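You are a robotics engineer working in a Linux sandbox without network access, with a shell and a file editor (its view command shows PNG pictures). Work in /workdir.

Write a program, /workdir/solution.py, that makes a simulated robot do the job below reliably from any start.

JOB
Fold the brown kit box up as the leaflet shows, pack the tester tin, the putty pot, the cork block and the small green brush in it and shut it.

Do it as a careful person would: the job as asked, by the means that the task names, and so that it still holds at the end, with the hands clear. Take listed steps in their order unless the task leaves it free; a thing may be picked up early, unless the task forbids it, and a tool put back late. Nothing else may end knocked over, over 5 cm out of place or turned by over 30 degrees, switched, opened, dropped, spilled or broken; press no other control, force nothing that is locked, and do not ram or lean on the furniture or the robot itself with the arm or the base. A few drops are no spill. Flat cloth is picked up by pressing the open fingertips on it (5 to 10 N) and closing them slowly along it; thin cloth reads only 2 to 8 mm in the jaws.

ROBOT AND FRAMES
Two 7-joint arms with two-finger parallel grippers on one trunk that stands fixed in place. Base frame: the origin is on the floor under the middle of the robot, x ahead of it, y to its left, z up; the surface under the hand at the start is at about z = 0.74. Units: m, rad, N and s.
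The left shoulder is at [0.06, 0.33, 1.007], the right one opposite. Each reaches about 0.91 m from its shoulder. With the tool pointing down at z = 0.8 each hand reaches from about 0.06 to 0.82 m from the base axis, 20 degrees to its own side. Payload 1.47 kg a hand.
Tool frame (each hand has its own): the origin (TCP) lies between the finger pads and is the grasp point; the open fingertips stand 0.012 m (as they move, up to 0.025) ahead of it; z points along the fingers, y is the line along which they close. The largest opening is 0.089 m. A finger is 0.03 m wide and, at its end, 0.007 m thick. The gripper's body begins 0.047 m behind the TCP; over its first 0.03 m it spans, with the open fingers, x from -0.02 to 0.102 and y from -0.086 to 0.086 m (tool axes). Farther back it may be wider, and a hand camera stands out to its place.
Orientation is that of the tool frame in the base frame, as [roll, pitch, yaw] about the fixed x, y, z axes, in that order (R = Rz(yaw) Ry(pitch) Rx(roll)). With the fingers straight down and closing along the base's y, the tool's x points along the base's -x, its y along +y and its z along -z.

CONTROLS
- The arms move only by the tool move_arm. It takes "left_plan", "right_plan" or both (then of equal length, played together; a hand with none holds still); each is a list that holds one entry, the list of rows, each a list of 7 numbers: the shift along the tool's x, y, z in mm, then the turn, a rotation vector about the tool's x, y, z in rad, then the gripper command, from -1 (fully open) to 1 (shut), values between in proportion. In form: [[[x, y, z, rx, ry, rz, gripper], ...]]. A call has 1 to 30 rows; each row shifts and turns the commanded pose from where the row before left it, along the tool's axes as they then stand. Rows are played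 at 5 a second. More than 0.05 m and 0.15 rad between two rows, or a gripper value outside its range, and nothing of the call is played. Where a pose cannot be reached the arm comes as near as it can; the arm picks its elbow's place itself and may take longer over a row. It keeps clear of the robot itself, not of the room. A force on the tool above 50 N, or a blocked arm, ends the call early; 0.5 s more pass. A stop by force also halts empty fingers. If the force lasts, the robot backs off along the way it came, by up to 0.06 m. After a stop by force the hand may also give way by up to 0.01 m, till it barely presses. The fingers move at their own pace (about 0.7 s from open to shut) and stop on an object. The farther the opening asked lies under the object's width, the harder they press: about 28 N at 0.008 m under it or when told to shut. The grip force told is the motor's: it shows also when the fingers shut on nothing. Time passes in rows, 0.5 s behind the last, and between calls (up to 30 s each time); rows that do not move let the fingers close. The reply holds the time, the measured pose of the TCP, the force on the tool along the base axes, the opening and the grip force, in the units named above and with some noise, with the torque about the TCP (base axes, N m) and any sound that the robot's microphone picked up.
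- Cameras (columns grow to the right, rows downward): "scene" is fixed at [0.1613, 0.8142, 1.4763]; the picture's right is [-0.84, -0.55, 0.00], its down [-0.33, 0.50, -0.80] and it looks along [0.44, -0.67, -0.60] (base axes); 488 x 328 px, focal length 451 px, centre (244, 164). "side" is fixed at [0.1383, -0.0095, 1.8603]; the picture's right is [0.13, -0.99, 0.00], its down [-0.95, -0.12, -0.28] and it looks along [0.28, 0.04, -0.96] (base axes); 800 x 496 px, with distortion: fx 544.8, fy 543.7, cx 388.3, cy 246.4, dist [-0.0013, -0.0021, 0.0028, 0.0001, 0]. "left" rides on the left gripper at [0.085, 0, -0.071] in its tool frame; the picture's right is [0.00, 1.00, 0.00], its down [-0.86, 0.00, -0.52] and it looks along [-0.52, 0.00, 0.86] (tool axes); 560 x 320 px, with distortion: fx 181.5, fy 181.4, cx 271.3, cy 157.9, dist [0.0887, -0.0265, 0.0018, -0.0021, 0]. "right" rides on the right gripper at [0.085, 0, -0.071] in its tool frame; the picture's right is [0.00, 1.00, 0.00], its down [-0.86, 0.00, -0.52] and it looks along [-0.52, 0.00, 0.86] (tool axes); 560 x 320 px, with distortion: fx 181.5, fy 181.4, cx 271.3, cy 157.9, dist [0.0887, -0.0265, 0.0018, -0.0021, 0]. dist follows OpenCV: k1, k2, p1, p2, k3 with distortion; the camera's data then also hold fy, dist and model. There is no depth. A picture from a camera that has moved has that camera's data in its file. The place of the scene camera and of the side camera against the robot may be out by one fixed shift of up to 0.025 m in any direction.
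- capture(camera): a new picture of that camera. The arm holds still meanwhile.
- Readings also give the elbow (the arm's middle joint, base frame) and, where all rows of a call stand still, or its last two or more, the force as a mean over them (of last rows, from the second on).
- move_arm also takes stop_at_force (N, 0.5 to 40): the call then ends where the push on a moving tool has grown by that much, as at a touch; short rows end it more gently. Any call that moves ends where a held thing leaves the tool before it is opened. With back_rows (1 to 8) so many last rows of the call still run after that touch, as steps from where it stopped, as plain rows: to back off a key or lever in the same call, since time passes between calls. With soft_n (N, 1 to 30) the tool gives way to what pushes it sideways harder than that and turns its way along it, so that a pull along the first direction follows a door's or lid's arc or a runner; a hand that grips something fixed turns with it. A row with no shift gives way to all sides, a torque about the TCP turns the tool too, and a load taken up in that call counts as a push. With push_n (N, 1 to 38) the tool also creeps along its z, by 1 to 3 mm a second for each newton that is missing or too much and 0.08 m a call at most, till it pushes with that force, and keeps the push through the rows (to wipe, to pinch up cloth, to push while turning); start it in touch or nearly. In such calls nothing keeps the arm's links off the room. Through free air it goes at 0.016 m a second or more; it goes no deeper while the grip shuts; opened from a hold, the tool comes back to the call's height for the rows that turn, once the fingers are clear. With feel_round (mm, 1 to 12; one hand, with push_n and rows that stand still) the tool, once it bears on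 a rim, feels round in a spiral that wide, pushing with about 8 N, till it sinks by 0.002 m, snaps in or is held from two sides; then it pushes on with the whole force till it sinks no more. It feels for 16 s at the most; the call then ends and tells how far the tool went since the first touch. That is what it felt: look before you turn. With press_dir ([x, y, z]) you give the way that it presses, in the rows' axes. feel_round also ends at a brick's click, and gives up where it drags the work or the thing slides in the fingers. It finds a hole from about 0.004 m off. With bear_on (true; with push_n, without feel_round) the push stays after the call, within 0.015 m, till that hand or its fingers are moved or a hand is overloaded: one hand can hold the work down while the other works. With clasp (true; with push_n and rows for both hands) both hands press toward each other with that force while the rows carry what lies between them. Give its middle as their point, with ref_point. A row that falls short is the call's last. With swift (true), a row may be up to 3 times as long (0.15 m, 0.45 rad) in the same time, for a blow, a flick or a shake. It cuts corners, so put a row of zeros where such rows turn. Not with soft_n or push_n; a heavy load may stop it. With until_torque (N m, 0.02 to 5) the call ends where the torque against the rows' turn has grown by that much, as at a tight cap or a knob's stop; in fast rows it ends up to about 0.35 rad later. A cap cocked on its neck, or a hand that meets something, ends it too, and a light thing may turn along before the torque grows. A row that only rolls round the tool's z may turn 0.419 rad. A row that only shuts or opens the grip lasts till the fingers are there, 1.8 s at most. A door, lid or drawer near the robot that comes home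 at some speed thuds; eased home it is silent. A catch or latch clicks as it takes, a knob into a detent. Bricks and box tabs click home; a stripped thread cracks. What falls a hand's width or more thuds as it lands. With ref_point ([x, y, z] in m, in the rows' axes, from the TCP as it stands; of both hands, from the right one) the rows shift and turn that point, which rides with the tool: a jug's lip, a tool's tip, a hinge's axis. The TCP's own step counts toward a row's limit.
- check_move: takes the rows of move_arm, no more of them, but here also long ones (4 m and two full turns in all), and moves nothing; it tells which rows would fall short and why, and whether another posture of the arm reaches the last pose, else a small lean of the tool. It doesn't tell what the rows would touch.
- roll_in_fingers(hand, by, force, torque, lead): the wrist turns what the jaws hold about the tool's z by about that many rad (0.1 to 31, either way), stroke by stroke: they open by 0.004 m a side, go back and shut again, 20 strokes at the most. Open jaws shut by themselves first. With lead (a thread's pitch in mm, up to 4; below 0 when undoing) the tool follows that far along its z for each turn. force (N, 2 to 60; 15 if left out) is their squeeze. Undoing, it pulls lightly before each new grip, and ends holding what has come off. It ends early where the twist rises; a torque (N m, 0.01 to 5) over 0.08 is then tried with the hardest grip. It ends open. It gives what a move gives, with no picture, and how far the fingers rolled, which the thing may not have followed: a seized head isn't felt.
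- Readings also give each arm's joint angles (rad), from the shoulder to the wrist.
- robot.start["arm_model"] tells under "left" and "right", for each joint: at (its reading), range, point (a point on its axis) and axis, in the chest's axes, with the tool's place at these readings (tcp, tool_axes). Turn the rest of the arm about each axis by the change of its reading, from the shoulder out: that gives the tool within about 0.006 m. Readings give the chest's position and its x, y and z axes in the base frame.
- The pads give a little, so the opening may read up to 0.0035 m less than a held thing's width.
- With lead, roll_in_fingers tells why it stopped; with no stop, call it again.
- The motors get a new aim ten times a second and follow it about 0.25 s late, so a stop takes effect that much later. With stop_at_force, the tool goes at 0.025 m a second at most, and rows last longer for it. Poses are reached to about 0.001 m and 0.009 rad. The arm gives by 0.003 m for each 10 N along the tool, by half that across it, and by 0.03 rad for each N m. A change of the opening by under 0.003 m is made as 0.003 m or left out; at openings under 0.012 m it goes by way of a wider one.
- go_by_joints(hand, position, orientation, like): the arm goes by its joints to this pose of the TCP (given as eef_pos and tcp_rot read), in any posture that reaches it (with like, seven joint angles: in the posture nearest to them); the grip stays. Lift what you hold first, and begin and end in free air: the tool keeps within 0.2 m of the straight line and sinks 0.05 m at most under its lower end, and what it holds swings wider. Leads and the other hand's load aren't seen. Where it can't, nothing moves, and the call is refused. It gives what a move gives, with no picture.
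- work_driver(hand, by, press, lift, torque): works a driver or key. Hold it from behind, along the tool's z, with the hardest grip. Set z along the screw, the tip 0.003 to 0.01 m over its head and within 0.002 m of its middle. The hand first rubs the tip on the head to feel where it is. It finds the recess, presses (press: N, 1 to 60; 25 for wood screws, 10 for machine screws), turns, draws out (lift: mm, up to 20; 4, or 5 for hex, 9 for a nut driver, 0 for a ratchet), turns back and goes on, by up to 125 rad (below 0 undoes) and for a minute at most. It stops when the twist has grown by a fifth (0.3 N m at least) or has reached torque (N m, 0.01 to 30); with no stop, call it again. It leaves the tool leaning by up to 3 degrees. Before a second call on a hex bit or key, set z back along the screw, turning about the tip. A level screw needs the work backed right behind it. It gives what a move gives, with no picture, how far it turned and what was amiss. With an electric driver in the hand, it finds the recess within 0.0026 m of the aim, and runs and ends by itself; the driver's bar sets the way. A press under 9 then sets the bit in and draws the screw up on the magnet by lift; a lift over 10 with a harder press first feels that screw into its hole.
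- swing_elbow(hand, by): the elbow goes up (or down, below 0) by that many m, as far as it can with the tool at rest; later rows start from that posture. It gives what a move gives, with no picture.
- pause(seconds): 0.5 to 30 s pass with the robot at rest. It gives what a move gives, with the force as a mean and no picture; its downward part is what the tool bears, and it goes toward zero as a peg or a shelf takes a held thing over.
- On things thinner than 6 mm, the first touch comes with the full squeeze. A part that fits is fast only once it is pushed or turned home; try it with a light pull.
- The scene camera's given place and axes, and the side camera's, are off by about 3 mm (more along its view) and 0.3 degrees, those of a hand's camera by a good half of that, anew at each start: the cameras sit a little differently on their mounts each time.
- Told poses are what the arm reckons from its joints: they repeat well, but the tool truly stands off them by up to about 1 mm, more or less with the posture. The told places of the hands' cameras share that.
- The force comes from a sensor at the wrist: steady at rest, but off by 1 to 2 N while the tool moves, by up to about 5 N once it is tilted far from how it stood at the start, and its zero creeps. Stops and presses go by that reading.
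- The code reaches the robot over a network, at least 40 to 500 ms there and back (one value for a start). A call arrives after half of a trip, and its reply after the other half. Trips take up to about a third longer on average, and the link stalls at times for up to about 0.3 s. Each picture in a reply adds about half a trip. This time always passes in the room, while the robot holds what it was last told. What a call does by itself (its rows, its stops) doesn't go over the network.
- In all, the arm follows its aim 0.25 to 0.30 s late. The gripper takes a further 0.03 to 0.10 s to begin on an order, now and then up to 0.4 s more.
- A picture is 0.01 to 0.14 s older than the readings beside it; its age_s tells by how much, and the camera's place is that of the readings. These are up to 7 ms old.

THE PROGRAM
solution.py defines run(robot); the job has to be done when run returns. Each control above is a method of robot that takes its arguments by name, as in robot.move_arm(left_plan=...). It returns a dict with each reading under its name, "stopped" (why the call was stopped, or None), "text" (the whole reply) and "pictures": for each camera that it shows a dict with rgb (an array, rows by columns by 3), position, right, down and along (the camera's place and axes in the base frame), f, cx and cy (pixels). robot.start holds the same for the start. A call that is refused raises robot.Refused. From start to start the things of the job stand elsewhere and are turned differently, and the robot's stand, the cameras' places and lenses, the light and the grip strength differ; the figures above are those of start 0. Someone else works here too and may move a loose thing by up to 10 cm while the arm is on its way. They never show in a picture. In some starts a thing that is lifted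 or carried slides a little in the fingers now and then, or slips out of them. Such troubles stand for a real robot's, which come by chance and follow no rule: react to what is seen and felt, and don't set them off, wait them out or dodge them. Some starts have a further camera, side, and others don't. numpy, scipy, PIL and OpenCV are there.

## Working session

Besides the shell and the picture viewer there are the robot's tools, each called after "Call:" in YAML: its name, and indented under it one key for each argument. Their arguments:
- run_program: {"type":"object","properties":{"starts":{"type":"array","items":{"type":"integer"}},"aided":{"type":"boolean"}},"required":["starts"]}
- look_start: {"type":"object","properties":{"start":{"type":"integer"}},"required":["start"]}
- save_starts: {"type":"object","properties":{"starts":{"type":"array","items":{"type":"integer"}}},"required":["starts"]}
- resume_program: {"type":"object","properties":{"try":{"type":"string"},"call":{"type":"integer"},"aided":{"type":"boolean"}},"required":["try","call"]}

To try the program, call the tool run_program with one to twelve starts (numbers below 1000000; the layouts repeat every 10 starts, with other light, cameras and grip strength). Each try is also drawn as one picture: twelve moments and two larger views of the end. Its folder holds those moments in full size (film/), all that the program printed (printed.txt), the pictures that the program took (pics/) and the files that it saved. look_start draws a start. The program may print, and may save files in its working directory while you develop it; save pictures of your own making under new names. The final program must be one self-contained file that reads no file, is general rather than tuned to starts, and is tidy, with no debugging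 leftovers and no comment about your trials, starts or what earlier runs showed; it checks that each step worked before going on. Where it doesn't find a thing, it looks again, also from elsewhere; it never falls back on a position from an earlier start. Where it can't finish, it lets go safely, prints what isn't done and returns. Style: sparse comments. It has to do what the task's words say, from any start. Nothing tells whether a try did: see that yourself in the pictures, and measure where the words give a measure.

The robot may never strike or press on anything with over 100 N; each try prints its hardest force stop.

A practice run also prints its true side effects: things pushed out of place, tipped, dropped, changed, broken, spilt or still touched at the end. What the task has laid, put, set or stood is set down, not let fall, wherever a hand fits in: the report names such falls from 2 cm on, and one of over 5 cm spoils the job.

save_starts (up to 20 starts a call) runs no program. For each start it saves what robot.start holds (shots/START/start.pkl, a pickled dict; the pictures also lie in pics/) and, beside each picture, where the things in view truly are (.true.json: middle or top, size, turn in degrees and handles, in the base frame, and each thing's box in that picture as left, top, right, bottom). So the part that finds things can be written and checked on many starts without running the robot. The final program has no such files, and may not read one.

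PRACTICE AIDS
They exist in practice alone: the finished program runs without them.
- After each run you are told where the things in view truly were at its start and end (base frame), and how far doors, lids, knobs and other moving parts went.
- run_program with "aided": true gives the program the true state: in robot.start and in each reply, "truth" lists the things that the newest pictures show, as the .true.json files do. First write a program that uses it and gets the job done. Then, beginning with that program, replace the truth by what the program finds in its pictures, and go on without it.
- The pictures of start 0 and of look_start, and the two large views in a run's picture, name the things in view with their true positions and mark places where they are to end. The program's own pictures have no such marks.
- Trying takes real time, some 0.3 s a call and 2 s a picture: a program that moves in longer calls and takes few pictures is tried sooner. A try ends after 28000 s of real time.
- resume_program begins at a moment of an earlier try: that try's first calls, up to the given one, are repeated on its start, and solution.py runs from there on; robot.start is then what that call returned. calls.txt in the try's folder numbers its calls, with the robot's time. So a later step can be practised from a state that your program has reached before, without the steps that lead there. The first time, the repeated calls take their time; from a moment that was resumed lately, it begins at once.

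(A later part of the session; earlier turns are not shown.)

```bash
cd /workdir && sed -n 318,440p src/d_job.py
```

```text
        """The fingers on both sides of the front wall."""
        R = self.upright(h, 270, x, SIGN[h] * y, 15)
        return tip(self.B.p(x, SIGN[h] * (y + 0.27 * (z - 20)), z), R, opening)

    def fold_front(self, h):
        H, s, o, spot = self.H, SIGN[h], OTHER[h], (32, 22)
        presses = []
        H.heard = ''

        def across(x):
            return Crease(self.B.p(x, s * 20), self.B.d(-1, 0), self.upright(h, 270, -190, s * 20))

        def rolled():
            return sum(self.angles[n] for n in FRONT) > 215

        def goals():
            x = -129 if self.angles['front wall'] < 15 else -76.5
            return {h: across(x).at(61, self.HOVER), o: self.holder(o, *spot, height=self.HOVER)}

        def work():
            holding = {o: self.hold_down(o, spot, 30, (-11, 0))}
            if self.angles['front wall'] < 15:
                try:
                    self.lift_front(h, across(-129), holding)
                except Brink:
                    self.back_off()
                    return self.slide(self.place_inland, o, self.astride_side)
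                self.raise_front(h, across(-76.5))
            elif not rolled():
                C = across(-76.5)
                H.move({h: [C.at(75, 100), C.at(75, 62)], **holding})
                H.move({h: [C.at(*k) for k in ((45, 62), (28, 62), (10, 63), (-8, 63), (-22, 60))]})
            if not rolled():
                self.roll_front(h, across(-76.5))
            self.lock_front(h, across(-76.5).R)
            presses.append(h)
            self.angles.update(dict.fromkeys(FRONT, 90))

        self.step('rolling the front wall into its slots', lambda: self.hover(goals, FRONT),
                  lambda: rolled() and ('click' in H.heard or len(presses) > 1), work, tries=5)
        self.angles.update(dict.fromkeys(FRONT, 90))

    def lift_front(self, h, C, holding):
        H, seen = self.H, C.foot
        self.meet_rim(h, C, 51, holding)
        self.B = Frame(*(self.B.o + C.foot - seen)[:2], self.B.yaw)
        loads = {t: C.load(t, np.interp(t, [0, 8, 40, 65], [12, 18, 18, 14]), np.interp(t, [0, 3, 30], [0.5, 1.5, 5.3]))
                 for t in (0, 0.5, 2, 5, 9, 15, 22, 30, 40, 50, 62)}
        H.move({h: [H.pressing(h, C.arc(t, 51), load) for t, load in loads.items()]})
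        expect(H.force(h) @ C.out > 2.5, 'the rim slipped')
        H.move({h: [C.arc(50, 48), C.arc(36, 51), C.arc(28, 62), C.at(62, 20), C.at(60, 5)]})

    def on_inner(self, h, C, wall, top, inner, force=0, below=12):
        """The fingertip near the inner wall's end; it bears with its other edge once that end points down."""
        total = wall + top + inner
        u, z = (A([0, CARD / 2]) + 49.1 * ray(wall) + 6.7 * ray(wall + top) + 47.7 * ray(total)
                + CARD / 2 * ray(total - 90) - below * ray(max(total, 90)))
        thickness = abs(C.out @ C.R) @ A([30, 12, 0])
        u -= thickness * np.clip((total - 172) / 30, 0, 1)
        return self.H.pressing(h, C.at(u, max(z, 3)), C.load(total, 0, force))

    def raise_front(self, h, C):
        self.H.move({h: [self.on_inner(h, C, *k) for k in (
            (0, 7, 5), (0, 14, 11), (4, 22, 16), (10, 30, 20), (20, 36, 22), (32, 38, 22), (45, 38, 20),
            (57, 36, 20, 3), (69, 36, 20, 3), (80, 36, 20, 3), (88, 40, 20, 3))]})
        expect(self.H.force(h) @ C.out > 1.2, 'the wall did not come up')

    def roll_front(self, h, C):
        H = self.H
        H.move({h: [self.on_inner(h, C, 89, *k, below=10) for k in ((52, 20, 6), (68, 21, 6), (82, 22, 7))]})
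        expect(norm(H.force(h)) < 16, 'the ears are in the way')
        H.move({h: [self.on_inner(h, C, 89, 90, inner, 7, below=10) for inner in (28, 38, 48)]})

    def lock_front(self, h, R):
        """The other hand pinches the two walls together, then this one presses the tabs home."""
        H, B, s, o = self.H, self.B, SIGN[h], OTHER[h]

        def pinch(x, z, opening):
            return self.astride(o, x, 68, z, opening)

        def on_top(z):
            return tip(B.p(-72, s * 20, z), R)

        halfway = tip(B.p(0, -s * 110, 110), self.upright(o, 225, 0, -s * 110, 20))
        H.move({o: H.rise(o, 55) + [halfway, pinch(-61, 100, 72)]}, swift=True)
        H.move({o: [pinch(-61, z, 72) for z in (60, 26, 26, 13)] + [pinch(-61, 10, 50), STAY, STAY]})
        H.move({o: [pinch(-64, 10, 37), pinch(-67, 10, 24), STAY]})
        H.move({o: [pinch(-68.5, 10, 0), pinch(-71.5, 10, 0), STAY]})
        for _ in range(12):
            if H.width(o) > 12:
                H.wait(1.5)
        expect(5 < H.width(o) < 15, 'the two walls did not come together')
        H.move({o: [pinch(-73, 10, 0), STAY], h: H.rise(h, 72) + [on_top(66)]})
        H.move({o: [pinch(-73, 10, 16), STAY], h: [on_top(61), on_top(58)]})
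        for force in (8, 28):
            H.move({h: [H.pressing(h, on_top(52), -UP * force), STAY]}, slipping=True)
        H.move({h: [on_top(53), on_top(70)], o: [STAY, pinch(-73, 10, 26), STAY, pinch(-73, 70, 26)]}, slipping=True)

    # Sliding the box to where the arms can work on it

    def candidates(self, xs, patches, yaw):
        """Places for the box, and a cost for getting there past the things on the table."""
        x0, y0, yaw0 = self.B.pose
        turns = np.linspace(yaw0, yaw, 7)
        grid = np.meshgrid(xs, y0 + np.arange(-150, 151, 10), turns)
        poses = np.column_stack([g.ravel() for g in grid])
        cost = 0.15 * abs(poses[:, 1] - SIGN[self.free] * 40) + 2 * abs(poses[:, 2] - turns[-1])
        for patch in patches:
            enough = min(12, self.room(self.B.pose[None], patch)[0])
            for k in (0.2, 0.4, 0.6, 0.8, 1):
                cost += 20 * np.maximum(0, enough - self.room(self.B.pose + k * (poses - self.B.pose), patch))
        return poses, cost

    def place_inland(self):
        x, y, yaw = self.B.pose
        poses, cost = self.candidates([x + 35], [(-180, 130, -110, 110), (130, 309, -144, 144)], 0.6 * yaw)
        return Frame(*poses[np.argmin(cost + 0.3 * abs(poses[:, 1] - y))])

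    def place_for_lid(self):
        s = SIGN[self.free]
        poses, cost = self.candidates(np.arange(340, 451, 10), [(-78, 130, -110, 110), (130, 309, -144, 144)], 2 * s)
        rim = poses[:, :2] + 325 * ray(poses[:, 2]).T
        cost += 5 * np.maximum(0, norm(rim - A([60, s * 318])) - 685) + 1.5 * abs(poses[:, 0] - 395)
```

```bash
cd /workdir && cat src/c_see.py; cat src/z_dev.py
```

```text
# Seeing

LIGHT, YELLOW, GREEN, PALE, BRIGHT = range(5)


class View:
    """A hand camera's picture as colour maps that tell the things from the table. The hands are blanked out."""

    def __init__(self, picture, hand, hands):
        self.origin = A(picture['position']) * 1000
        self.axes = A([picture['right'], picture['down'], picture['along']])
        self.focal = A([picture['f'], picture.get('fy', picture['f'])])
        self.centre = A([picture['cx'], picture['cy']]) - 0.5
        self.dist = A(picture.get('dist', np.zeros(5)), float)
        rgb = np.float32(picture['rgb'])
        rgb += 0.12 * np.percentile(rgb[..., 1], 65)
        r, g, b = np.moveaxis(np.log(blurred(rgb, 1.1)), -1, 0)
        grey = rgb.mean(-1)
        self.maps = A([blurred(grey, 0.7) / blurred(grey, 9), g - b - 0.4 * (r - g), g - (r + b) / 2, b - r, g])
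        self.maps[:, self.hidden(grey.shape, hand, hands)] = np.nan
        table = self.pixels(table_grid(np.arange(330, 800, 12), np.arange(-450, 451, 12)))
        for image in self.maps:
            image -= np.nanmedian(sample(image, table))

    def hidden(self, shape, hand, hands):
        mask = np.zeros(shape, np.uint8)
        mask[int(self.centre[1] + 0.75 * self.focal[1]):] = 1
        for h, (p, R, w) in hands.items():
            d = tip_depth(w)
            blocks = [(-15, 15, s * w / 2, s * (w / 2 + out), z0, z1) for s in (1, -1)
                      for out, z0, z1 in ((8, d - 26, d), (13, d - 38, d - 26), (21, d - 58, d - 38))]
            blocks.append((-15, 15, -48, 48, -55, -37))
            if h != hand:
                blocks += [(-20, 20, -86, 86, -77, -47), (20, 104, -30, 30, -110, -47), (-55, 55, -55, 55, -330, -77)]
            for block in blocks:
                self.cover(mask, grid_points(*(np.linspace(*block[i:i + 2], 4) for i in (0, 2, 4))) @ R.T + p)
        return cv2.dilate(mask, np.ones((5, 5))) > 0

    def pixels(self, points):
        q = (points - self.origin) @ self.axes.T
        depth = np.maximum(q[..., 2], 1e-3)
        x, y = q[..., 0] / depth, q[..., 1] / depth
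        k1, k2, p1, p2, k3 = self.dist
        r2 = x * x + y * y
        near = np.minimum(r2, 3.2)
        k = 1 + near * (k1 + near * (k2 + near * k3))
        uv = np.stack([x * k + 2 * p1 * x * y + p2 * (r2 + 2 * x * x), y * k + 2 * p2 * x * y + p1 * (r2 + 2 * y * y)], -1)
        return np.where(r2[..., None] < 25, uv * self.focal + self.centre, -1e4)

    def step(self, kind, uv, out):
        return sample(self.maps[kind], uv - out) - sample(self.maps[kind], uv + out)

    def cover(self, mask, points):
        """Marks the points' convex hull."""
        uv = self.pixels(points)
        uv = uv[norm(uv - self.centre) < 1500]
        if len(uv) > 2:
            cv2.fillConvexPoly(mask, cv2.convexHull(np.int32(uv + 0.5)), 1)

    def silhouette(self, frame, angles):
        mask = np.zeros(self.maps.shape[1:], np.uint8)
        for points in panel_points(angles):
            self.cover(mask, frame.world(points))
        return mask

    def without(self, solids):
        mask, view = np.zeros(self.maps.shape[1:], np.uint8), copy(self)
        for points in solids:
            self.cover(mask, points)
        view.maps = np.where(mask > 0, np.float32(np.nan), self.maps)
        return view

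    def card_map(self, frame, angles):
        """Above zero where the picture has the card's colour, judged by the box and the table round it."""
        yellow, box = self.maps[YELLOW], self.silhouette(frame, angles)
        sheet = box | self.silhouette(frame, dict.fromkeys(PANELS, 0))
        ring = cv2.dilate(sheet, np.ones((91, 91))) > cv2.dilate(sheet, np.ones((11, 11)))
        card, table = (yellow[where & np.isfinite(yellow)] for where in (box > 0, ring))
        if min(len(card), len(table)) < 300:
            return np.zeros_like(yellow)
        level = np.percentile(table, 60)
        level += np.clip(np.percentile(card, 40) - level, 0.04, 0.09) / 2
        return np.nan_to_num(soft((yellow - level) / 0.02))


def sample(image, uv):
    """The image's values at these pixels; nan outside of it."""
    return cv2.remap(image, np.float32(uv).reshape(-1, uv.shape[-2], 2), None, cv2.INTER_LINEAR,
                     borderValue=np.nan).reshape(uv.shape[:-1])


def blurred(image, sigma):
    return cv2.GaussianBlur(image, (0, 0), sigma)


def grid_points(*ranges):
    return np.stack(np.meshgrid(*ranges, indexing='ij'), -1).reshape(-1, len(ranges))


def table_grid(xs, ys):
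    return grid_points(xs, ys, [TABLE]).reshape(len(xs), len(ys), 3)


def posed(poses, points):
    """The points as they lie for each pose (x, y, yaw) on the table."""
    c, s = ray(poses[:, 2:])
    x, y, z = points.T
    return np.stack([poses[:, :1] + c * x - s * y, poses[:, 1:2] + s * x + c * y, TABLE + z + 0 * c], -1)


def around(pose, shift, turn, steps):
    """Poses on a grid round this one."""
    return pose + grid_points(*(np.linspace(-r, r, 2 * n + 1) for r, n in zip((shift, shift, turn), steps)))


def best_poses(score, poses, count=1, apart=25):
    scores = np.concatenate([score(poses[i:i + 2000]) for i in range(0, len(poses), 2000)])
    found = []
    for _ in range(count):
        found.append(poses[np.argmax(scores)])
        scores[norm((poses - found[-1]) * [1, 1, 3]) < apart] = -np.inf
    return found


def soft(x):
    return x / np.sqrt(1 + x * x)


def dot(a, b):
    return np.einsum('...i,...i', a, b)


def sheet_edges(step=6):
    """Points along the flat sheet's rims and creases: panel, the panel across the crease (or -1), point, way out."""
    names, rows = list(PANELS), []
    for i, (name, (parent, _, _, outline)) in enumerate(PANELS.items()):
        corners = A(outline, float)
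        sense = np.sign(cv2.contourArea(np.float32(corners), True))
        for a, b in zip(corners, np.roll(corners, -1, 0)):
            n = max(1, round(norm(b - a) / step))
            for p in a + np.outer((np.arange(n) + 0.5) / n, b - a):
                joined = [k for k in names if (k == parent or PANELS[k][0] == name)
                          and cv2.pointPolygonTest(np.float32(PANELS[k][3]), tuple(p), True) > -0.3]
                if joined in ([], [parent]):
                    rows.append((i, names.index(parent) if joined else -1, (*p, CARD / 2),
                                 (*(sense * unit(b - a)[::-1] * [1, -1]), 0)))
    return [A(column) for column in zip(*rows)]


def panel_bounds():
    """Each panel's outline as half-planes a x + b y <= c."""
    bounds = np.zeros((len(PANELS), 8, 3))
    for rows, (*_, outline) in zip(bounds, PANELS.values()):
        lines = ConvexHull(outline).equations
        rows[:len(lines)] = lines
    return bounds


SHEET_EDGES, PANEL_BOUNDS = sheet_edges(), panel_bounds()


class BoxEdges:
    """The edges of the folded box that a view shows, each as a pair of points on its two sides."""

    def __init__(self, view, frame, angles):
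        self.view = view
        eye = frame.local(view.origin)
        R, t = (A(part) for part in zip(*placements(angles).values()))
        panel, parent, flat, way = SHEET_EDGES
        point = np.einsum('nij,nj->ni', R[panel], flat) + t[panel]
        out = np.einsum('nij,nj->ni', R[panel], way)
        face, other = R[panel, :, 2], R[parent, :, 2]
        sight = point - eye
        across = np.cross(np.cross(face, out), sight)
        across *= (np.sign(dot(across, out)) / np.maximum(norm(across), 1e-9))[:, None]

        # A rim shows its outermost corner, a crease its inner corner from within and else its outer one.
        crease = parent >= 0
        within = (dot(face, sight) < 0) & (dot(other, sight) < 0)
        corner = np.sign(dot(across, face))[:, None] * face
        corner[crease] = np.where(within[:, None], face + other, -0.5 * (face + other))[crease]
        point = point + CARD / 2 * corner
        pixel = norm(sight) / view.focal[0]

        first, gap = self.first_hit(eye, point + across * (1 + 2 * pixel)[:, None], R, t)
        covered = self.first_hit(eye, point - across, R, t)[1] < -6
        self.on_table = np.isinf(gap)
        alike = np.where(self.on_table, 0, abs(dot(R[first, :, 2], face)))
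        weight = np.clip(3.5 * (1 - alike), 0, 1) * np.minimum(1, 1.3 / pixel)
        keep = ~covered & (gap > -6 - 4 * pixel) & (weight > 0.1) & ~(crease & (dot(face, other) > 0.95))
        self.point, self.across = point[keep], (across * pixel[:, None])[keep]
        self.weight, self.on_table = weight[keep], self.on_table[keep]

    @staticmethod
    def first_hit(eye, points, R, t):
        """The first panel on the line of sight to each point, and how far behind the point it is met."""
        start = np.einsum('kji,kj->ki', R, eye - t)[:, None]
        way = (points - eye) @ R
        k = (CARD / 2 - start[..., 2]) / np.where(way[..., 2] == 0, 1e-9, way[..., 2])
        hit = start + k[..., None] * way
        hit[..., 2] = 1
        inside = (hit @ PANEL_BOUNDS.transpose(0, 2, 1)).max(-1) <= 0.5
        k = np.where(inside & (k > 0), k, np.inf)
        return k.argmin(0), (k.min(0) - 1) * norm(points - eye)

    def responses(self, poses, reach, every=1):
        """Above zero where an edge shows as it should; reach is in pixels to each side."""
        uv, out = (self.view.pixels(posed(poses, p[::every])) for p in (self.point, self.point + self.across))
        light = self.view.step(LIGHT, uv, (out - uv) * reach) / 0.2
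        yellow = self.view.step(YELLOW, uv, (out - uv) * (reach + 1.2)) / 0.055
        against_table = 0.7 * np.maximum(soft(yellow), -0.3) + 0.3 * soft(abs(light))
        against_card = soft(np.hypot(light, 0.5 * yellow))
        return (np.where(self.on_table[::every], against_table, against_card) - 0.4) * self.weight[::every]


def box_score(edges, reach, every=1):
    return lambda poses: sum(np.nansum(e.responses(poses, reach, every), 1) for e in edges if len(e.point))


class BoxFit:
    """The box's place and fold angles, as they fit the views."""

    def __init__(self, views, pose, angles):
        self.views, self.pose, self.angles = views, pose, dict(angles)
        self.cards = [view.card_map(Frame(*pose), angles) for view in views]

    def edges(self, angles=()):
        return [BoxEdges(view, Frame(*self.pose), {**self.angles, **dict(angles)}) for view in self.views]

    def score(self, angles=(), reach=1.6):
        area = sum((card * view.silhouette(Frame(*self.pose), {**self.angles, **dict(angles)})).sum()
                   for view, card in zip(self.views, self.cards))
        return box_score(self.edges(angles), reach)(self.pose[None])[0] + 0.005 * area

    def support(self):
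        """How well the edges in sight show."""
        pairs = [(e.responses(self.pose[None], 1.6)[0], e.weight) for e in self.edges() if len(e.point)]
        return sum(np.nansum(r) for r, _ in pairs) / max(100, sum(weight[np.isfinite(r)].sum() for r, weight in pairs))

    def refine(self):
        for shift, turn, reach in ((8, 2.4, 4), (3, 0.9, 2.2), (1.2, 0.36, 1.6)):
            self.pose = best_poses(box_score(self.edges(), reach), around(self.pose, shift, turn, (3, 3, 3)))[0]
        return self

    def fit_angle(self, name, angles, reach):
        angles = angles[angles >= (-45 if 'ear' in name else 0)]
        self.angles[name] = float(max(angles, key=lambda a: self.score({name: a}, reach)))

    def fit_angles(self, names):
        """Panels that hang on each other are tried together, in their usual states."""
        if names in USUAL_STATES:
            self.angles.update(max((dict(zip(names, state)) for state in USUAL_STATES[names]), key=lambda a: self.score(a, 4)))
        else:
            for name in names:
                self.fit_angle(name, np.arange(-42, 127, 6), 3)
        self.refine()
        for name in names:
            self.fit_angle(name, self.angles[name] + np.arange(-12, 13, 2), 1.6)
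        return self


def find_box(views, pose, angles, names, poses):
    """Fits the named angles and the box's place: near the pose, or near one of the poses if that fits better."""
    near = BoxFit(views, pose, angles)
    rough = best_poses(box_score(near.edges(), 7, every=3), poses, 3)
    far = max((BoxFit(views, p, angles).refine() for p in rough), key=BoxFit.support)
    near.fit_angles(names)
    if Frame(*far.pose).distance(Frame(*near.pose)) < 4:
        return near
    far.fit_angles(names)
    near.cards = far.cards = max(near, far, key=BoxFit.support).cards
    return max(near, far, key=BoxFit.score)


def disc(radius):
    out = ray(np.arange(0, 360, 18)).T
    return radius * out, out


def bar(x0, x1, half):
    xs, ys = np.linspace(x0, x1, round((x1 - x0) / 9) + 2)[1:-1], np.linspace(-half, half, round(half / 4) + 2)[1:-1]
    marks = A([(x, s * half, 0, s) for x in xs for s in (1, -1)] + [(x, y, s, 0) for y in ys for x, s in ((x0, -1), (x1, 1))])
    return marks[:, :2], marks[:, 2:]


# A thing's coloured patches: the map that shows it, by how much, its edge, its height, how far down its sides show too.
PATCHES = {'putty pot': [(GREEN, 0.12, disc(24.5), 23, 4)],
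           'small green brush': [(GREEN, 0.1, bar(-63, 7, 9), 15, 10), (YELLOW, 0.06, bar(31, 63, 12), 11, 5)],
           'tester tin': [(PALE, 0.2, disc(19.5), 24, 0)],
           'cork block': [(YELLOW, 0.06, bar(-34.5, 34.5, 21.5), 21, 20)]}


def patch_responses(view, name, poses, reach):
    """For each pose, how well each point of the thing's edges shows; reach is in mm to each side."""
    responses = []
    for kind, size, (edge, out), height, depth in PATCHES[name]:
        point, beyond = (posed(poses, np.insert(p, 2, height, 1)) for p in (edge, edge + reach * out))
        down = (dot(beyond - point, view.origin - point) > 0)[..., None] * depth * UP
        uv = view.pixels(point - down)
        responses.append(soft(view.step(kind, uv, view.pixels(beyond - down) - uv) / size))
    return np.nan_to_num(np.hstack(responses))


def find_thing(views, name, places, expected=None):
    """The thing's best pose near any of the places, and how clearly the best view shows it there."""
    def shown(poses, reach):
        return A([patch_responses(view, name, poses, reach).mean(1) for view in views])

    def weighted(poses, reach):
        nearness = [np.minimum(1, 300 / norm(poses[:, :2] - view.origin[:2])) for view in views]
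        return (shown(poses, reach) * nearness).sum(0)

    turns = [0] if is_round(name) else np.arange(0, 180 * len(PATCHES[name]), 15)
    poses = np.column_stack([np.repeat(places, len(turns), 0), np.tile(turns, len(places))])
    rough = best_poses(lambda p: (shown(p, 6) ** 3).sum(0), poses, 8)
    found = []
    for pose in rough + ([expected.pose] if expected else []):
        for shift, turn, reach in ((7, 10, 4), (2.4, 3, 2.8)):
            pose = best_poses(lambda p: weighted(p, reach), around(pose, shift, turn, (4, 4, 0 if is_round(name) else 4)))[0]
        familiar = expected and norm(pose[:2] - expected.o[:2]) < 15
        found.append((Frame(*pose), shown(pose[None], 4).max() + (0.15 if familiar else 0)))
    return max(found, key=lambda f: f[1])


def find_leaflet(views):
    """Points of the table that the leaflet stands on or hides."""
    grid = table_grid(np.arange(450, 900, 15), np.arange(-600, 601, 15))
    covered = np.zeros(grid.shape[:2], bool)
    for view in views:
        paper = np.uint8((view.maps[PALE] > 0.18) & (view.maps[BRIGHT] > 0.25))
        paper = cv2.morphologyEx(paper, cv2.MORPH_OPEN, np.ones((3, 3)))
        paper = cv2.morphologyEx(paper, cv2.MORPH_CLOSE, np.ones((5, 5)))
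        _, labels, stats, _ = cv2.connectedComponentsWithStats(paper)
        big = np.float32((stats[:, cv2.CC_STAT_AREA] > 1500)[labels] & (labels > 0))
        covered |= sample(big, view.pixels(grid)) > 0.5
    covered = np.maximum.accumulate(covered)
    return grid[covered & ~ndimage.binary_erosion(covered)]

np.set_printoptions(precision=1, suppress=True, linewidth=200)
import sys, pickle, traceback
_LOG = open('log.txt', 'w')
def print(*a):
    _LOG.write(' '.join(str(x) for x in a) + '\n'); _LOG.flush()
TRUE = {'right lid wing': 'right wing', 'left lid wing': 'left wing', 'lid flap': 'flap'}
SEEN, SHOWN, CALLS, JOB, LOOKS, STATES = {}, {}, [0], [], [], []
def short(n): return ''.join(w[0] for w in n.split()) if ' ' in n else n
def absorb(reply):
    for t in reply.get('truth', []):
        n = t['name'].replace('brown kit box ', '')
        SEEN[TRUE.get(n, n)] = t
def true_frame(n):
    t = SEEN[n]
    return Frame(t['centre'][0] * 1000, t['centre'][1] * 1000, wrap(t['yaw'] + (90 if n == 'brown kit box' else 0)))
def note(tag, hands):
    J = JOB[0]; H, B = J.H, J.B
    out = '#%d %.0f %s' % (CALLS[0], H.read['t'], tag)
    for h in hands:
        p, R = H.pose(h)
        q = H.read[h + '_joint angles']
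        out += ' %s%s F%s' % (h[0].upper(), np.round(B.local(p + R[:, 2] * tip_depth(H.width(h))), 1).tolist(), np.round(B.R.T @ H.force(h), 1).tolist())
        if H.width(h) > 1: out += ' w%.0f' % H.width(h)
        if max(abs(q[0]), abs(q[2]), abs(q[4]), abs(q[6])) > 2.95 or abs(q[1]) > 1.9 or q[3] < 0.5: out += ' q%s' % np.round(q, 1).tolist()
    for n, t in sorted(SEEN.items()):
        if 'now' in t and abs(t['now'] - SHOWN.get(n, 0)) > 1.5:
            SHOWN[n] = t['now']
            out += ' %s=%.0f' % (short(n), t['now'])
    if 'brown kit box' in SEEN:
        F = true_frame('brown kit box')
        if F.distance(B) > 2.5: out += ' box(%.0f,%.0f,%.0f)' % (*B.local(F.o)[:2], F.yaw - B.yaw)
    extra = [l[:150] for l in H.reply['text'].split('\n') if not l.startswith(('t:', 'left_', 'right_', 'left joints', 'right joints', 'chest', 'stopped', 'stops so far'))]
    print(out.replace(', ', ','), *extra, (H.reply['stopped'] or '')[:90])
_take = Hands.take
def take(self, reply):
    f = sys._getframe(1)
    moved = list(f.f_locals.get('part', [])) if f.f_code.co_name == 'move' else []
    while f.f_code.co_name in ('move', 'wait'): f = f.f_back
    try:
        _take(self, reply)
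    finally:
        if JOB and (moved or reply['stopped']): note(f.f_code.co_name, [h for h in HANDS if h in moved or reply['stopped']])
Hands.take = take

_find_box, _find_thing, _settle = find_box, find_thing, Crease.settle
def find_box(views, pose, angles, names, poses):
    fit = _find_box(views, pose, angles, names, poses)
    B = Frame(*fit.pose)
    err = ''
    if 'brown kit box' in SEEN:
        F = true_frame('brown kit box'); err = 'err(%.0f,%.0f,%.0f)' % (*F.local(B.o)[:2], B.yaw - F.yaw)
    print('  look', fit.pose, 'sup %.2f' % fit.support(), err, *('%s %.0f' % (short(n), fit.angles[n]) + ('/%.0f' % SEEN[n]['now'] if n in SEEN else '') for n in names))
    return fit
def find_thing(views, name, places, expected=None):
    G, c = _find_thing(views, name, places, expected)
    B, err = JOB[0].B, ''
    if name in SEEN:
        F = true_frame(name); err = 'err(%.0f,%.0f,%.0f) tilt %d' % (*(G.o - F.o)[:2], 0 if is_round(name) else wrap(2 * (G.yaw - F.yaw)) / 2, SEEN[name]['tilt'])
    print('  thing', name, B.local(G.o)[:2], '%.0f clarity %.2f' % (wrap(G.yaw - B.yaw), c), err)
    return G, c
def settle(self, tcp, radius):
    f = self.foot; _settle(self, tcp, radius)
    print('  settle out %.1f up %.1f' % ((self.foot - f) @ self.out, (self.foot - f)[2]))
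Crease.settle = settle

def state(J):
    return dict(B=J.B.pose.copy(), angles=dict(J.angles), things={n: p.pose.copy() for n, p in J.things.items()}, leaflet=J.leaflet, free=J.free, tin_hand=J.tin_hand, stances=J.stances, astray=J.astray)
class Tape:
    def __init__(s, robot):
        s.robot, s.Refused, s.items, s.start = robot, robot.Refused, [], robot.start
        if RESUME:
            start, old, _, states = pickle.load(open('/workdir/runs/%s/tape.pkl' % RESUME[0], 'rb'))
            absorb(start)
            s.start = dict(start)
            for _, _, reply in old[:RESUME[1]]:
                absorb(reply); s.start.update(reply)
            s.state = states[RESUME[1]]
        absorb(s.start)
    def __getattr__(s, name):
        def call(**kw):
            STATES.append(state(JOB[0]))
            reply = getattr(s.robot, name)(**kw)
            s.items.append((name, kw, reply))
            CALLS[0] = len(s.items)
            absorb(reply)
            return reply
        return call
    def save(s):
        pickle.dump((dict(s.start), [(a, b, dict(c)) for a, b, c in s.items], LOOKS, STATES), open('tape.pkl', 'wb'))

_Job, _run = Job, run
class Job(_Job):
    def __init__(self, robot):
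        _Job.__init__(self, robot); JOB.append(self)
    def locate(self, panels, thing):
        before = (self.B.pose.copy(), dict(self.angles), {n: p.pose.copy() for n, p in self.things.items()})
        ok = _Job.locate(self, panels, thing)
        LOOKS.append((CALLS[0], list(panels), thing, before, {n: dict(t) for n, t in SEEN.items()}))
        return ok
    def survey(self, *a, **k):
        print('survey'); _Job.survey(self, *a, **k)
    def step(self, what, *a, **k):
        print('==', what); _Job.step(self, what, *a, **k)
def run(robot):
    T = Tape(robot)
    try:
        if RESUME:
            J = Job(T); J.__dict__.update(T.state); J.B = Frame(*J.B); J.things = {n: Frame(*p) for n, p in J.things.items()}
            exec(RESUME[2], dict(globals(), J=J, T=T)); print('DONE')
        else:
            _run(T)
    except BaseException:
        print(traceback.format_exc())
    T.save()
```

```bash
cd /workdir && ls runs | tail -20; cat dev/show.py; cat dev/brief.py; sed -n 1,75p runs/049_start49/log.txt | cut -c1-220
```

```text
045_start6
046_start0
046_start1
046_start6
046_start9
047_start3
047_start5
047_start7
047_start8
048_start30
048_start33
048_start34
048_start39
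049_start41
049_start42
049_start45
049_start49
050_start49
051_start49
052_start49
import sys,re
run,a=sys.argv[1:3]; b=sys.argv[3] if len(sys.argv)>3 else None
on=False
for l in open('/workdir/runs/%s/log.txt'%run):
    if not on and re.search(a,l): on=True
    elif on and b and re.search(b,l): break
    if not on or re.search(r' travel| back_off',l) and not re.search(r'box\(|stopp|heard',l): continue
    l=re.sub(r'-?\d+\.\d(?=[],])',lambda m:'%d'%round(float(m.group())),l); l=re.sub(r'F\[-?[01],-?[01],-?[01]\] ','',l)
    print(re.sub(r'^(#\d+) \d+ (\w{3})\w*',r'\1 \2',l).rstrip()[:150])
import sys,re,glob
for d in sorted(glob.glob('/workdir/runs/%s_*'%sys.argv[1])):
    L=open(d+'/log.txt').read().split('\n')
    print(d[-11:], '|', ' | '.join(l[-70:] for l in L if l and not l.startswith(('#','==','  '))), '| clicks', sum('click' in l for l in L))
== looking over the table
survey
#3 10 survey L[-119.9,190.0,235.3] F[-0.1,0.1,-0.0] R[-120.4,-190.2,235.4] F[0.3,-0.0,-0.0] 
#6 12 survey L[-80.7,270.4,195.5] F[-0.3,-0.4,-0.3] R[-81.0,-269.9,195.7] F[-0.1,-0.1,0.1] 
  look [456.1  83.1 -14.9] sup 0.25 
  thing putty pot [ -17.9 -248.1] 2 clarity 0.95 
  thing small green brush [ 145.7 -338.1] 71 clarity 0.91 
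  thing tester tin [-145.2  247.3] 2 clarity 0.82 
  thing cork block [-39.5 289.2] 70 clarity 0.84 
== folding the right side
#11 32 travel L[0.4,79.3,118.3] F[0.1,-0.2,0.0] R[-0.6,-171.2,114.6] F[0.1,0.0,0.3] 
  look [456.5  87.4 -14.7] sup 0.35  rs 0
#14 37 meet_rim L[0.3,25.9,3.3] F[-1.5,9.2,31.6] R[-0.1,-170.0,-0.2] F[-0.8,-2.9,11.9] 
#15 39 meet_rim R[-0.1,-162.9,0.2] F[-0.4,-9.6,4.9] 
  settle out 1.2 up 0.2
#16 41 bend R[-0.1,-149.8,32.6] F[1.6,-11.1,4.1] 
#17 45 bend L[0.5,26.7,4.3] F[0.4,-0.7,1.4] R[0.5,-78.8,27.9] F[-0.3,-2.4,5.3] stopped in row 16 (left hand): the force on the tool passed its limit at 50 N (the reading
folding the right side: stopped in row 16 (left hand): the force on the tool passed its limit at 50 N (the readings are from after the stop); the commanded pose is now the measured one
#18 46 back_off L[0.5,26.5,4.4] F[0.6,-0.5,2.3] R[0.5,-79.0,28.1] F[-0.6,-2.5,5.3] 
#19 48 back_off L[1.0,26.8,114.1] F[0.3,-0.2,0.0] R[0.3,-79.7,112.7] F[0.1,-0.2,-0.1] 
#21 52 travel L[-100.5,80.1,235.6] F[0.2,0.1,0.2] R[-3.4,-287.5,235.3] F[0.1,0.1,0.0] 
#22 53 travel L[-0.6,78.4,117.4] F[0.1,0.1,-0.1] R[-0.9,-171.4,113.7] F[-0.3,0.1,-0.6] 
  look [464.5 114.5 -17.4] sup 0.41  rs 74
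#25 57 travel L[0.4,77.8,118.1] F[0.1,-0.2,-0.2] R[0.1,-171.6,114.9] F[-0.1,-0.1,0.1] 
  look [461.4 115.1 -17.6] sup 0.38  rs 72
#28 62 bend L[0.4,26.4,2.4] F[-0.4,10.3,29.5] w1 R[-0.6,-137.5,42.2] F[0.2,-0.0,0.0] 
#29 65 bend L[0.3,26.3,3.2] F[-0.5,3.3,10.2] R[-0.3,-76.6,22.4] F[-3.3,-9.1,12.6] 
#31 77 bend R[-0.5,-129.9,61.6] F[0.1,-0.2,-0.5] 
#32 79 travel L[0.2,78.5,118.4] F[0.3,-0.3,0.1] R[-0.3,-171.8,114.8] F[-0.0,0.1,0.2] 
  look [464.8 114.4 -17.1] sup 0.39  rs 90
== folding the left side
#35 82 travel L[-13.1,174.3,115.7] F[-0.1,-0.0,0.4] R[-0.1,-78.8,117.4] F[-0.3,-0.2,0.0] 
  look [463.7 113.6 -17.3] sup 0.34  ls 4
#38 86 meet_rim L[-13.7,172.1,0.2] F[-0.4,0.2,11.2] R[0.0,-25.1,3.2] F[-0.9,-9.8,29.9] 
#39 88 meet_rim L[-14.3,163.2,0.0] F[-1.2,5.2,4.3] 
  settle out -2.1 up 0.0
#40 90 bend L[-14.6,148.7,30.7] F[-0.4,11.7,4.8] w1 
#41 94 bend L[-13.0,79.3,25.2] F[-6.9,7.4,17.8] w1 R[0.1,-24.9,3.6] F[-1.3,-2.3,10.8] 
#43 107 bend L[-12.7,130.6,62.9] F[0.4,-0.2,0.0] 
#44 108 travel L[-12.9,174.1,115.2] F[0.3,-0.3,0.0] R[0.1,-78.9,118.0] F[0.1,-0.3,-0.4] 
  look [465.3 113.6 -17.4] sup 0.37  ls 86
== folding the left ears
#47 112 travel L[19.5,142.5,115.1] F[0.2,-0.4,0.0] R[30.3,-76.1,117.9] F[-0.3,0.0,-0.3] 
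  look [466.9 113.2 -17.9] sup 0.29  lbe -24 lfe -26
#50 118 work L[19.8,141.1,28.6] F[0.4,-0.5,-0.1] R[30.2,-21.9,3.4] F[-0.6,-2.9,24.8] 
#51 121 work L[36.5,81.1,20.0] F[0.9,-1.0,-0.2] 
#53 126 work L[100.7,139.6,28.3] F[0.4,-0.3,-0.1] 
#54 130 work L[-25.5,81.5,20.4] F[0.5,-0.9,0.0] 
#56 134 work L[-100.6,141.6,28.5] F[0.6,-0.3,0.1] 
#57 136 work L[-46.0,137.0,28.4] F[0.3,-0.3,0.1] 
#58 138 travel L[19.0,142.4,115.3] F[1.2,0.3,0.3] R[29.4,-75.6,118.0] F[0.2,-0.0,-0.3] 
  look [467.9 113.  -18.6] sup 0.34  lbe 94 lfe 96
== folding the right ears
#61 142 travel L[29.1,75.4,117.7] F[0.6,-0.9,0.5] R[20.3,-142.3,115.3] F[0.0,0.0,0.1] 
  look [466.5 114.8 -18.6] sup 0.39  rbe -30 rfe -32
#64 147 work L[29.9,24.8,2.3] F[0.3,3.1,25.2] w1 R[19.6,-142.4,28.2] F[0.0,0.0,-0.1] 
#65 150 work R[46.3,-90.1,20.0] F[-0.1,0.4,0.0] 
#67 155 work R[99.9,-142.3,28.1] F[-0.0,-0.2,0.0] 
#68 160 work R[-46.2,-90.2,20.3] F[0.4,0.7,-0.1] 
#70 164 work R[-100.2,-142.2,28.6] F[0.3,0.0,0.1] 
#71 166 work R[-45.1,-138.3,28.4] F[0.3,0.0,0.1] 
#72 168 travel L[28.5,75.4,117.5] F[0.5,-0.6,0.0] R[18.9,-142.4,114.7] F[0.4,0.1,-0.2] 
  look [468.6 115.4 -18.8] sup 0.38  rbe 90 rfe 96
== rolling the front wall into its slots
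#75 173 travel L[-108.4,42.3,235.5] F[0.5,-0.2,0.0] R[15.1,-318.3,236.5] F[0.4,0.0,0.2] 
#76 176 travel L[31.3,75.4,117.5] F[0.4,-0.4,-0.1] R[-200.9,-8.4,115.1] F[0.7,-0.3,0.0] 
  look [469.  116.8 -18.1] sup 0.29  fw 0 wt 0 iw 0
#79 181 meet_rim L[31.5,24.2,2.4] F[8.3,1.6,33.2] w1 R[-199.5,-9.0,-0.1] F[-0.5,-1.8,11.6] 
#80 183 meet_rim R[-192.1,-10.3,0.0] F[-7.4,-1.8,4.0] 
  settle out 0.3 up 0.0
#81 187 lift_front R[-162.9,-10.7,44.5] F[-8.4,0.3,8.8] 
#82 189 lift_front R[-200.5,-8.8,5.2] F[0.2,0.2,0.0] 
#83 191 raise_front R[-137.5,-9.1,66.9] F[-2.4,-1.3,-0.3] right hand out of reach, approached as far as the arm can: row 6 (row 6: the arm would meet the other arm; short by 0.005 m and 0.0 rad) 
rolling the front wall into its slots: the right hand fell short
#84 193 back_off L[31.4,24.2,2.1] F[6.5,1.7,35.7] w2 R[-137.0,-8.9,67.3] F[-2.2,-1.3,-0.4] 
```

```bash
cd /workdir && cat dev/dry.py; cat dev/grip.py; cat dev/raw.py; cat dev/lib.py
```

```text
exec(open('/workdir/dev/lib.py').read())
import builtins
L=pickle.load(open('/workdir/tmp/layouts.pkl','rb'))
class K:
    def __init__(s,m,chest):
        s.q0=A(m['at']); s.lim=A(m['range']); s.pt=A(m['point'])+chest; s.ax=A([unit(a) for a in m['axis']]); s.tcp=A(m['tcp'])+chest
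        s.R0=Rotation.from_matrix(A(m['tool_axes']).T).as_matrix()
    def fk(s,q):
        R,t=np.eye(3),np.zeros(3); pts,axes=[],[]
        for p,a,d in zip(s.pt,s.ax,q-s.q0):
            pts.append(R@p+t); axes.append(R@a); Q=turned(a*d); t=R@(p-Q@p)+t; R=R@Q
        p=R@s.tcp+t; pts,axes=A(pts),A(axes)
        return p,R@s.R0,np.vstack([np.cross(axes,p-pts).T,axes.T]),pts
    def ik(s,q,p,R,n=3):
        for k in range(n):
            pp,RR,J,_=s.fk(q); e=np.r_[p-pp,cv2.Rodrigues(R@RR.T)[0][:,0]]
            if norm(e)<2e-4: break
            W=np.ones(7)
            for _ in range(2):
                dq=(J*W).T@np.linalg.solve((J*W)@J.T+1e-5*np.eye(6),e)
                hit=(q+dq<s.lim[:,0])|(q+dq>s.lim[:,1])
                if not hit.any(): break
                W[hit]=0
            q=np.clip(q+dq*min(1,.3/max(abs(dq).max(),1e-9)),*s.lim.T)
        return q
def shell(pose):
    p,R,w=pose; d=tip_depth(w)
    P=[(x,s*y,z) for s in(1,-1) for x0,x1,y,z in((-15,15,w/2+6,d),(-15,15,w/2+13,d-35),(-20,20,w/2+37,d-59),(-20,20,min(86,w/2+52),d-90),(60,102,25,-47),(60,102,25,-100)) for x in(x0,x1)]
    P+=[(50*cosd(a),50*sind(a),z) for a in range(0,360,45) for z in(-100,-150,-200,-250)]
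    return A(P)@R.T+p
class Fake:
    Refused=RuntimeError
    def __init__(s,start):
        s.start=start; s.k={h:K(start['arm_model'][h],A(start['chest position'])) for h in HANDS}
        s.q={h:A(start[h+'_joint angles']) for h in HANDS}; s.w=dict.fromkeys(HANDS,OPEN); s.t=0; s.n=0
        s.cmd={h:s.k[h].fk(s.q[h])[:2] for h in HANDS}; s.reset()
    def reset(s): s.m=dict(j7l=0,j7r=0,err=0,hh=999,leaf=999,item=999,j6=9,j4=9,x=999,j135=0)
    def reply(s):
        r={'t':s.t,'text':'heard: click','stopped':None}; s.n+=1
        for h in HANDS:
            p,R=s.cmd[h]
            r.update({h+'_eef_pos':p,h+'_tcp_rot':Rotation.from_matrix(R).as_euler('xyz'),h+'_wrist_force':[0,0,0],h+'_grip_width':s.w[h]/1000,h+'_grip_force':0,h+'_joint angles':s.q[h]})
        return r
    def pause(s,seconds): s.t+=seconds+.3; return s.reply()
    def go_by_joints(s,hand,position,orientation,like):
        s.cmd[hand]=(A(position),Rotation.from_euler('xyz',orientation).as_matrix())
        s.q[hand]=s.k[hand].ik(A(like),*s.cmd[hand],30); s.t+=3; return s.reply()
    def move_arm(s,left_plan=None,right_plan=None,swift=False):
        plans={h:p[0] for h,p in(('left',left_plan),('right',right_plan)) if p}
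        n=len(list(plans.values())[0]); s.t+=.9+.2*n; m=s.m
        for i in range(n):
            for h,rows in plans.items():
                row=A(rows[i]); p0,R0=s.cmd[h]; s.w[h]=(1-row[6])/2*OPEN
                assert norm(row[:3])<=(150 if swift else 50) and norm(row[3:6])<=(.45 if swift else .15)
                k=max(1,int(np.ceil(max(norm(row[:3])/45,norm(row[3:6])/.19))))
                for j in range(1,k+1):
                    s.cmd[h]=(p0+R0@row[:3]/1000*j/k,R0@turned(row[3:6]*j/k)); s.q[h]=s.k[h].ik(s.q[h],*s.cmd[h],5)
                p,R,_,pts=s.k[h].fk(s.q[h]); q=s.q[h]
                m['err']=max(m['err'],1000*norm(p-s.cmd[h][0])+200*norm(rotvec(R.T@s.cmd[h][1])))
                if abs(q[6])>abs(m['j7'+h[0]]): m['j7'+h[0]]=q[6]
                m['j6']=min(m['j6'],q[5]); m['j4']=min(m['j4'],q[3]); m['x']=min(m['x'],1000*np.hypot(*pts[5][:2])); m['j135']=max(m['j135'],abs(q[[0,2,4]]).max())
            P={h:(s.cmd[h][0]*1000,s.cmd[h][1],s.w[h]) for h in HANDS}
            hh=min(hand_gap(P['left'],shell(P['right'])).min(),hand_gap(P['right'],shell(P['left'])).min())
            if hh<m['hh']:
                f=sys._getframe(2); m['hh']=hh; m['who']='%s:%d row %d/%d'%(f.f_code.co_name,f.f_lineno,i,n)
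            m['leaf']=min(m['leaf'],hand_gap(P['left'],s.leaf).min())
            c=s.J.clutter(s.cur)
            if len(c): m['item']=min(m['item'],*[hand_gap(P[h],c).min() for h in HANDS])
        return s.reply()
def expect(c,o): pass
class Dry(Job):
    log=[]
    def survey(self):
        pts,T,_=L[self.lay]; self.leaflet=pts; self.B=Frame(*T['brown kit box']); self.things={n:Frame(*T[n]) for n in THINGS}
        self.H.robot.leaf=np.vstack([pts+z*A([.36,0,1]) for z in range(0,266,33)]); self.H.robot.J=self
    def locate(self,*a,**k): self.H.robot.t+=1
    def step(self,what,*a,**k):
        F=self.H.robot; F.reset(); F.cur=what[12:] if what.startswith('packing') else None; t0=F.t
        Job.step(self,what,*a,**k); m=F.m
        flag=max(abs(m['j7l']),abs(m['j7r']))>2.85 or m['err']>2 or (m['hh']<12 and 'slots' not in what) or m['leaf']<15 or m['item']<3 or m['j135']>2.9 or m['j6']<-1.5 or m['x']<220
        self.log.append((what,dict(m),{h:F.q[h].copy() for h in HANDS}))
        if __name__=='__main__' and (flag or VERB): print('  %-22s %3.0fs j7 %5.2f %5.2f err %3.0f hh %3.0f leaf %3.0f item %3.0f j6 %.1f j4 %.1f j135 %.1f wr %.0f'%(what[-22:],F.t-t0,*[m[k] for k in 'j7l j7r err hh leaf item j6 j4 j135 x'.split()]), self.B.pose if what.startswith('slid') else '', m['who'] if m['hh']<12 else '')
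VERB='-v' in sys.argv
if __name__!='__main__': sys.argv=sys.argv[:1]
for lay in [int(a) for a in sys.argv[1:] if a!='-v']:
    F=Fake(L[lay][2]); J=Dry(F); J.lay=lay; print('layout',lay,L[lay][1]['brown kit box'])
    J.run(); print('  end',J.B.pose,F.q['left'],F.q['right'])
import pickle,glob,sys,numpy as np
from scipy.spatial.transform import Rotation
for d in sorted(sum((glob.glob('/workdir/runs/%s_*'%a) for a in sys.argv[1:]),[])):
    try: it=pickle.load(open(d+'/tape.pkl','rb'))[1]
    except Exception: continue
    cmd={'left':-1,'right':-1}; g={h:[] for h in cmd}; fl=[]; n=0; mom=[]
    for i,(nm,k,r) in enumerate(it):
        for h in cmd:
            if h+'_plan' in k: cmd[h]=k[h+'_plan'][0][-1][6]
            if h+'_grip_width' in r and cmd[h]>.99 and r[h+'_grip_width']<0.0021:
                F=np.array(r[h+'_wrist_force']); R=Rotation.from_euler('xyz',r[h+'_tcp_rot']).as_matrix()
                if np.linalg.norm(F)<2: g[h].append(r[h+'_grip_force'])
                elif np.linalg.norm(F)>8:
                    n+=1
                    if r[h+'_grip_width']>0.00025: fl.append('%d:%.1f/%s'%(i+1,r[h+'_grip_width']*1000,np.round(R.T@F).astype(int).tolist()))
                    if np.linalg.norm(r[h+'_moment'])>0.9: mom.append('%d:%.1f'%(i+1,np.linalg.norm(r[h+'_moment'])))
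    print(d[-11:],'g',[round(float(np.median(v))) for v in g.values() if v],'%d/%d'%(len(fl),n),' '.join(fl[:5]).replace(', ',','),'M',*mom[:6])
exec(open('/workdir/dev/lib.py').read())
run,h,a,b=sys.argv[1],sys.argv[2],int(sys.argv[3]),int(sys.argv[4])
s,it,L,ST=pickle.load(open('/workdir/runs/%s/tape.pkl'%run,'rb'))
for i in range(a-1,b):
    n,k,r=it[i]
    if h+'_eef_pos' not in r: continue
    B=Frame(*ST[i]['B']); p=A(r[h+'_eef_pos'])*1000; R=Rotation.from_euler('xyz',r[h+'_tcp_rot']).as_matrix(); w=r[h+'_grip_width']*1000
    print(i+1,n[:5],len(k[h+'_plan'][0]) if h+'_plan' in k else '-','tip',B.local(p+R[:,2]*tip_depth(w)),'F',B.R.T@r[h+'_wrist_force'],'mean',B.R.T@r[h+'_mean force'] if h+'_mean force' in r else '','M',np.round(B.R.T@r[h+'_moment'],2).tolist(),'w%.1f g%.0f'%(w,r[h+'_grip_force']),'q',np.round(r[h+'_joint angles'],1).tolist() if i==a-1 else '','STOP' if r['stopped'] else '')
import pickle,glob,sys,os
for f in ('a_robot','b_model','c_see','d_job'): exec(compile(open('/workdir/src/%s.py'%f).read(),f,'exec'))
np.set_printoptions(precision=1,suppress=True,linewidth=190)
TRUE = {'right lid wing': 'right wing', 'left lid wing': 'left wing', 'lid flap': 'flap'}
def load(run):
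    """-> start, list of (call, camera, View, rgb, truth dict, readings)"""
    d=pickle.load(open(glob.glob('/workdir/runs/%s/tape.pkl'%run)[0],'rb')); s,it=d[:2]
    read=dict(s); seen={}; out=[]
    def absorb(r):
        for t in r.get('truth',[]):
            n=t['name'].replace('brown kit box ',''); seen[TRUE.get(n,n)]=t
    absorb(s)
    for i,(n,k,r) in enumerate(it):
        read.update(r); absorb(r)
        if n=='capture' and k['camera'] in HANDS:
            hands={h:(A(read[h+'_eef_pos'])*1000,Rotation.from_euler('xyz',read[h+'_tcp_rot']).as_matrix(),read[h+'_grip_width']*1000) for h in HANDS}
            p=r['pictures'][k['camera']]
            out.append((i+1,k['camera'],View(p,k['camera'],hands),p['rgb'],dict(seen)))
    return s,out,(d[2] if len(d)>2 else None)
def tframe(seen,n='brown kit box'):
    t=seen[n]; return Frame(t['centre'][0]*1000,t['centre'][1]*1000,wrap(t['yaw']+(90 if n=='brown kit box' else 0)))
def tangles(seen,base=None):
    a=dict(base or dict.fromkeys(PANELS,0.0))
    for n in PANELS:
        if n in seen and 'now' in seen[n]: a[n]=seen[n]['now']
    return a
def looks(run):
    s,V,L=load(run); by={c:(v,rgb) for c,_,v,rgb,_ in V}
    return [dict(call=c,panels=p,thing=t,prior=b,truth=tr,views=[by[c-1][0],by[c][0]],rgb=[by[c-1][1],by[c][1]]) for c,p,t,b,tr in L]
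def draw(rgb,view,fit=None,k=1.0,things=None):
    im=(255*(cv2.cvtColor(rgb,cv2.COLOR_RGB2BGR)/255.)**0.7).astype(np.uint8)
    im[np.isnan(view.maps[0])]=im[np.isnan(view.maps[0])]//2+A([70,0,0],np.uint8)
    im=cv2.resize(im,None,fx=k,fy=k,interpolation=cv2.INTER_CUBIC)
    if fit is not None:
        e=BoxEdges(view,Frame(*fit.pose),fit.angles)
        if len(e.point):
            r=e.responses(fit.pose[None],1.6)[0]
            for uv,x,t in zip(view.pixels(Frame(*fit.pose).world(e.point)),r,e.on_table):
                if np.isfinite(x): cv2.circle(im,tuple(int(round(c)) for c in (uv+.5)*k-.5),1,(0,0,255) if x<0 else (0,255,0) if t else (255,255,0),-1)
    for n,F in (things or {}).items():
        for uv in view.pixels(thing_outline(n,F)):
            if abs(uv).max()<2000: cv2.circle(im,tuple(int(round(c)) for c in (uv+.5)*k-.5),1,(255,0,255),-1)
    return im
def sheet(ims,cols=2,name='m'):
    while len(ims)%cols: ims.append(ims[0]*0)
    cv2.imwrite('/workdir/tmp/%s.png'%name,np.vstack([np.hstack(ims[i:i+cols]) for i in range(0,len(ims),cols)]))
def fresh(run):
    s,it=pickle.load(open('/workdir/runs/%s/tape.pkl'%run,'rb'))[:2]
    return [{TRUE.get(t['name'].replace('brown kit box ',''),t['name'].replace('brown kit box ','')):t for t in r.get('truth',[])} for _,_,r in it]
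CEN={n:A([*(A(p[3]).min(0)+A(p[3]).max(0))/2,1.4]) for n,p in PANELS.items()}
for h in HANDS: CEN[h+' wing']=A([200.2,SIGN[h]*121,1.4])
def exact(fr,l):
    """pose from the panel centres seen in the two pictures"""
    T={**fr[l['call']-2],**fr[l['call']-1]}
    ang=tangles(l['truth'],l['prior'][1]); P=placements(ang); a=[];b=[]
    for n,t in T.items():
        k='floor' if n=='brown kit box' else n
        if k in PANELS: a.append((P[k][0]@CEN[k]+P[k][1])[:2]); b.append(A(t['centre'][:2])*1000)
    if len(a)<3: return None,ang,T
    a,b=A(a),A(b); ac,bc=a-a.mean(0),b-b.mean(0)
    yaw=np.degrees(np.arctan2((ac[:,0]*bc[:,1]-ac[:,1]*bc[:,0]).sum(),(ac*bc).sum()))
    o=b.mean(0)-rot(UP,yaw)[:2,:2]@a.mean(0)
    return A([*o,yaw]),ang,T
```

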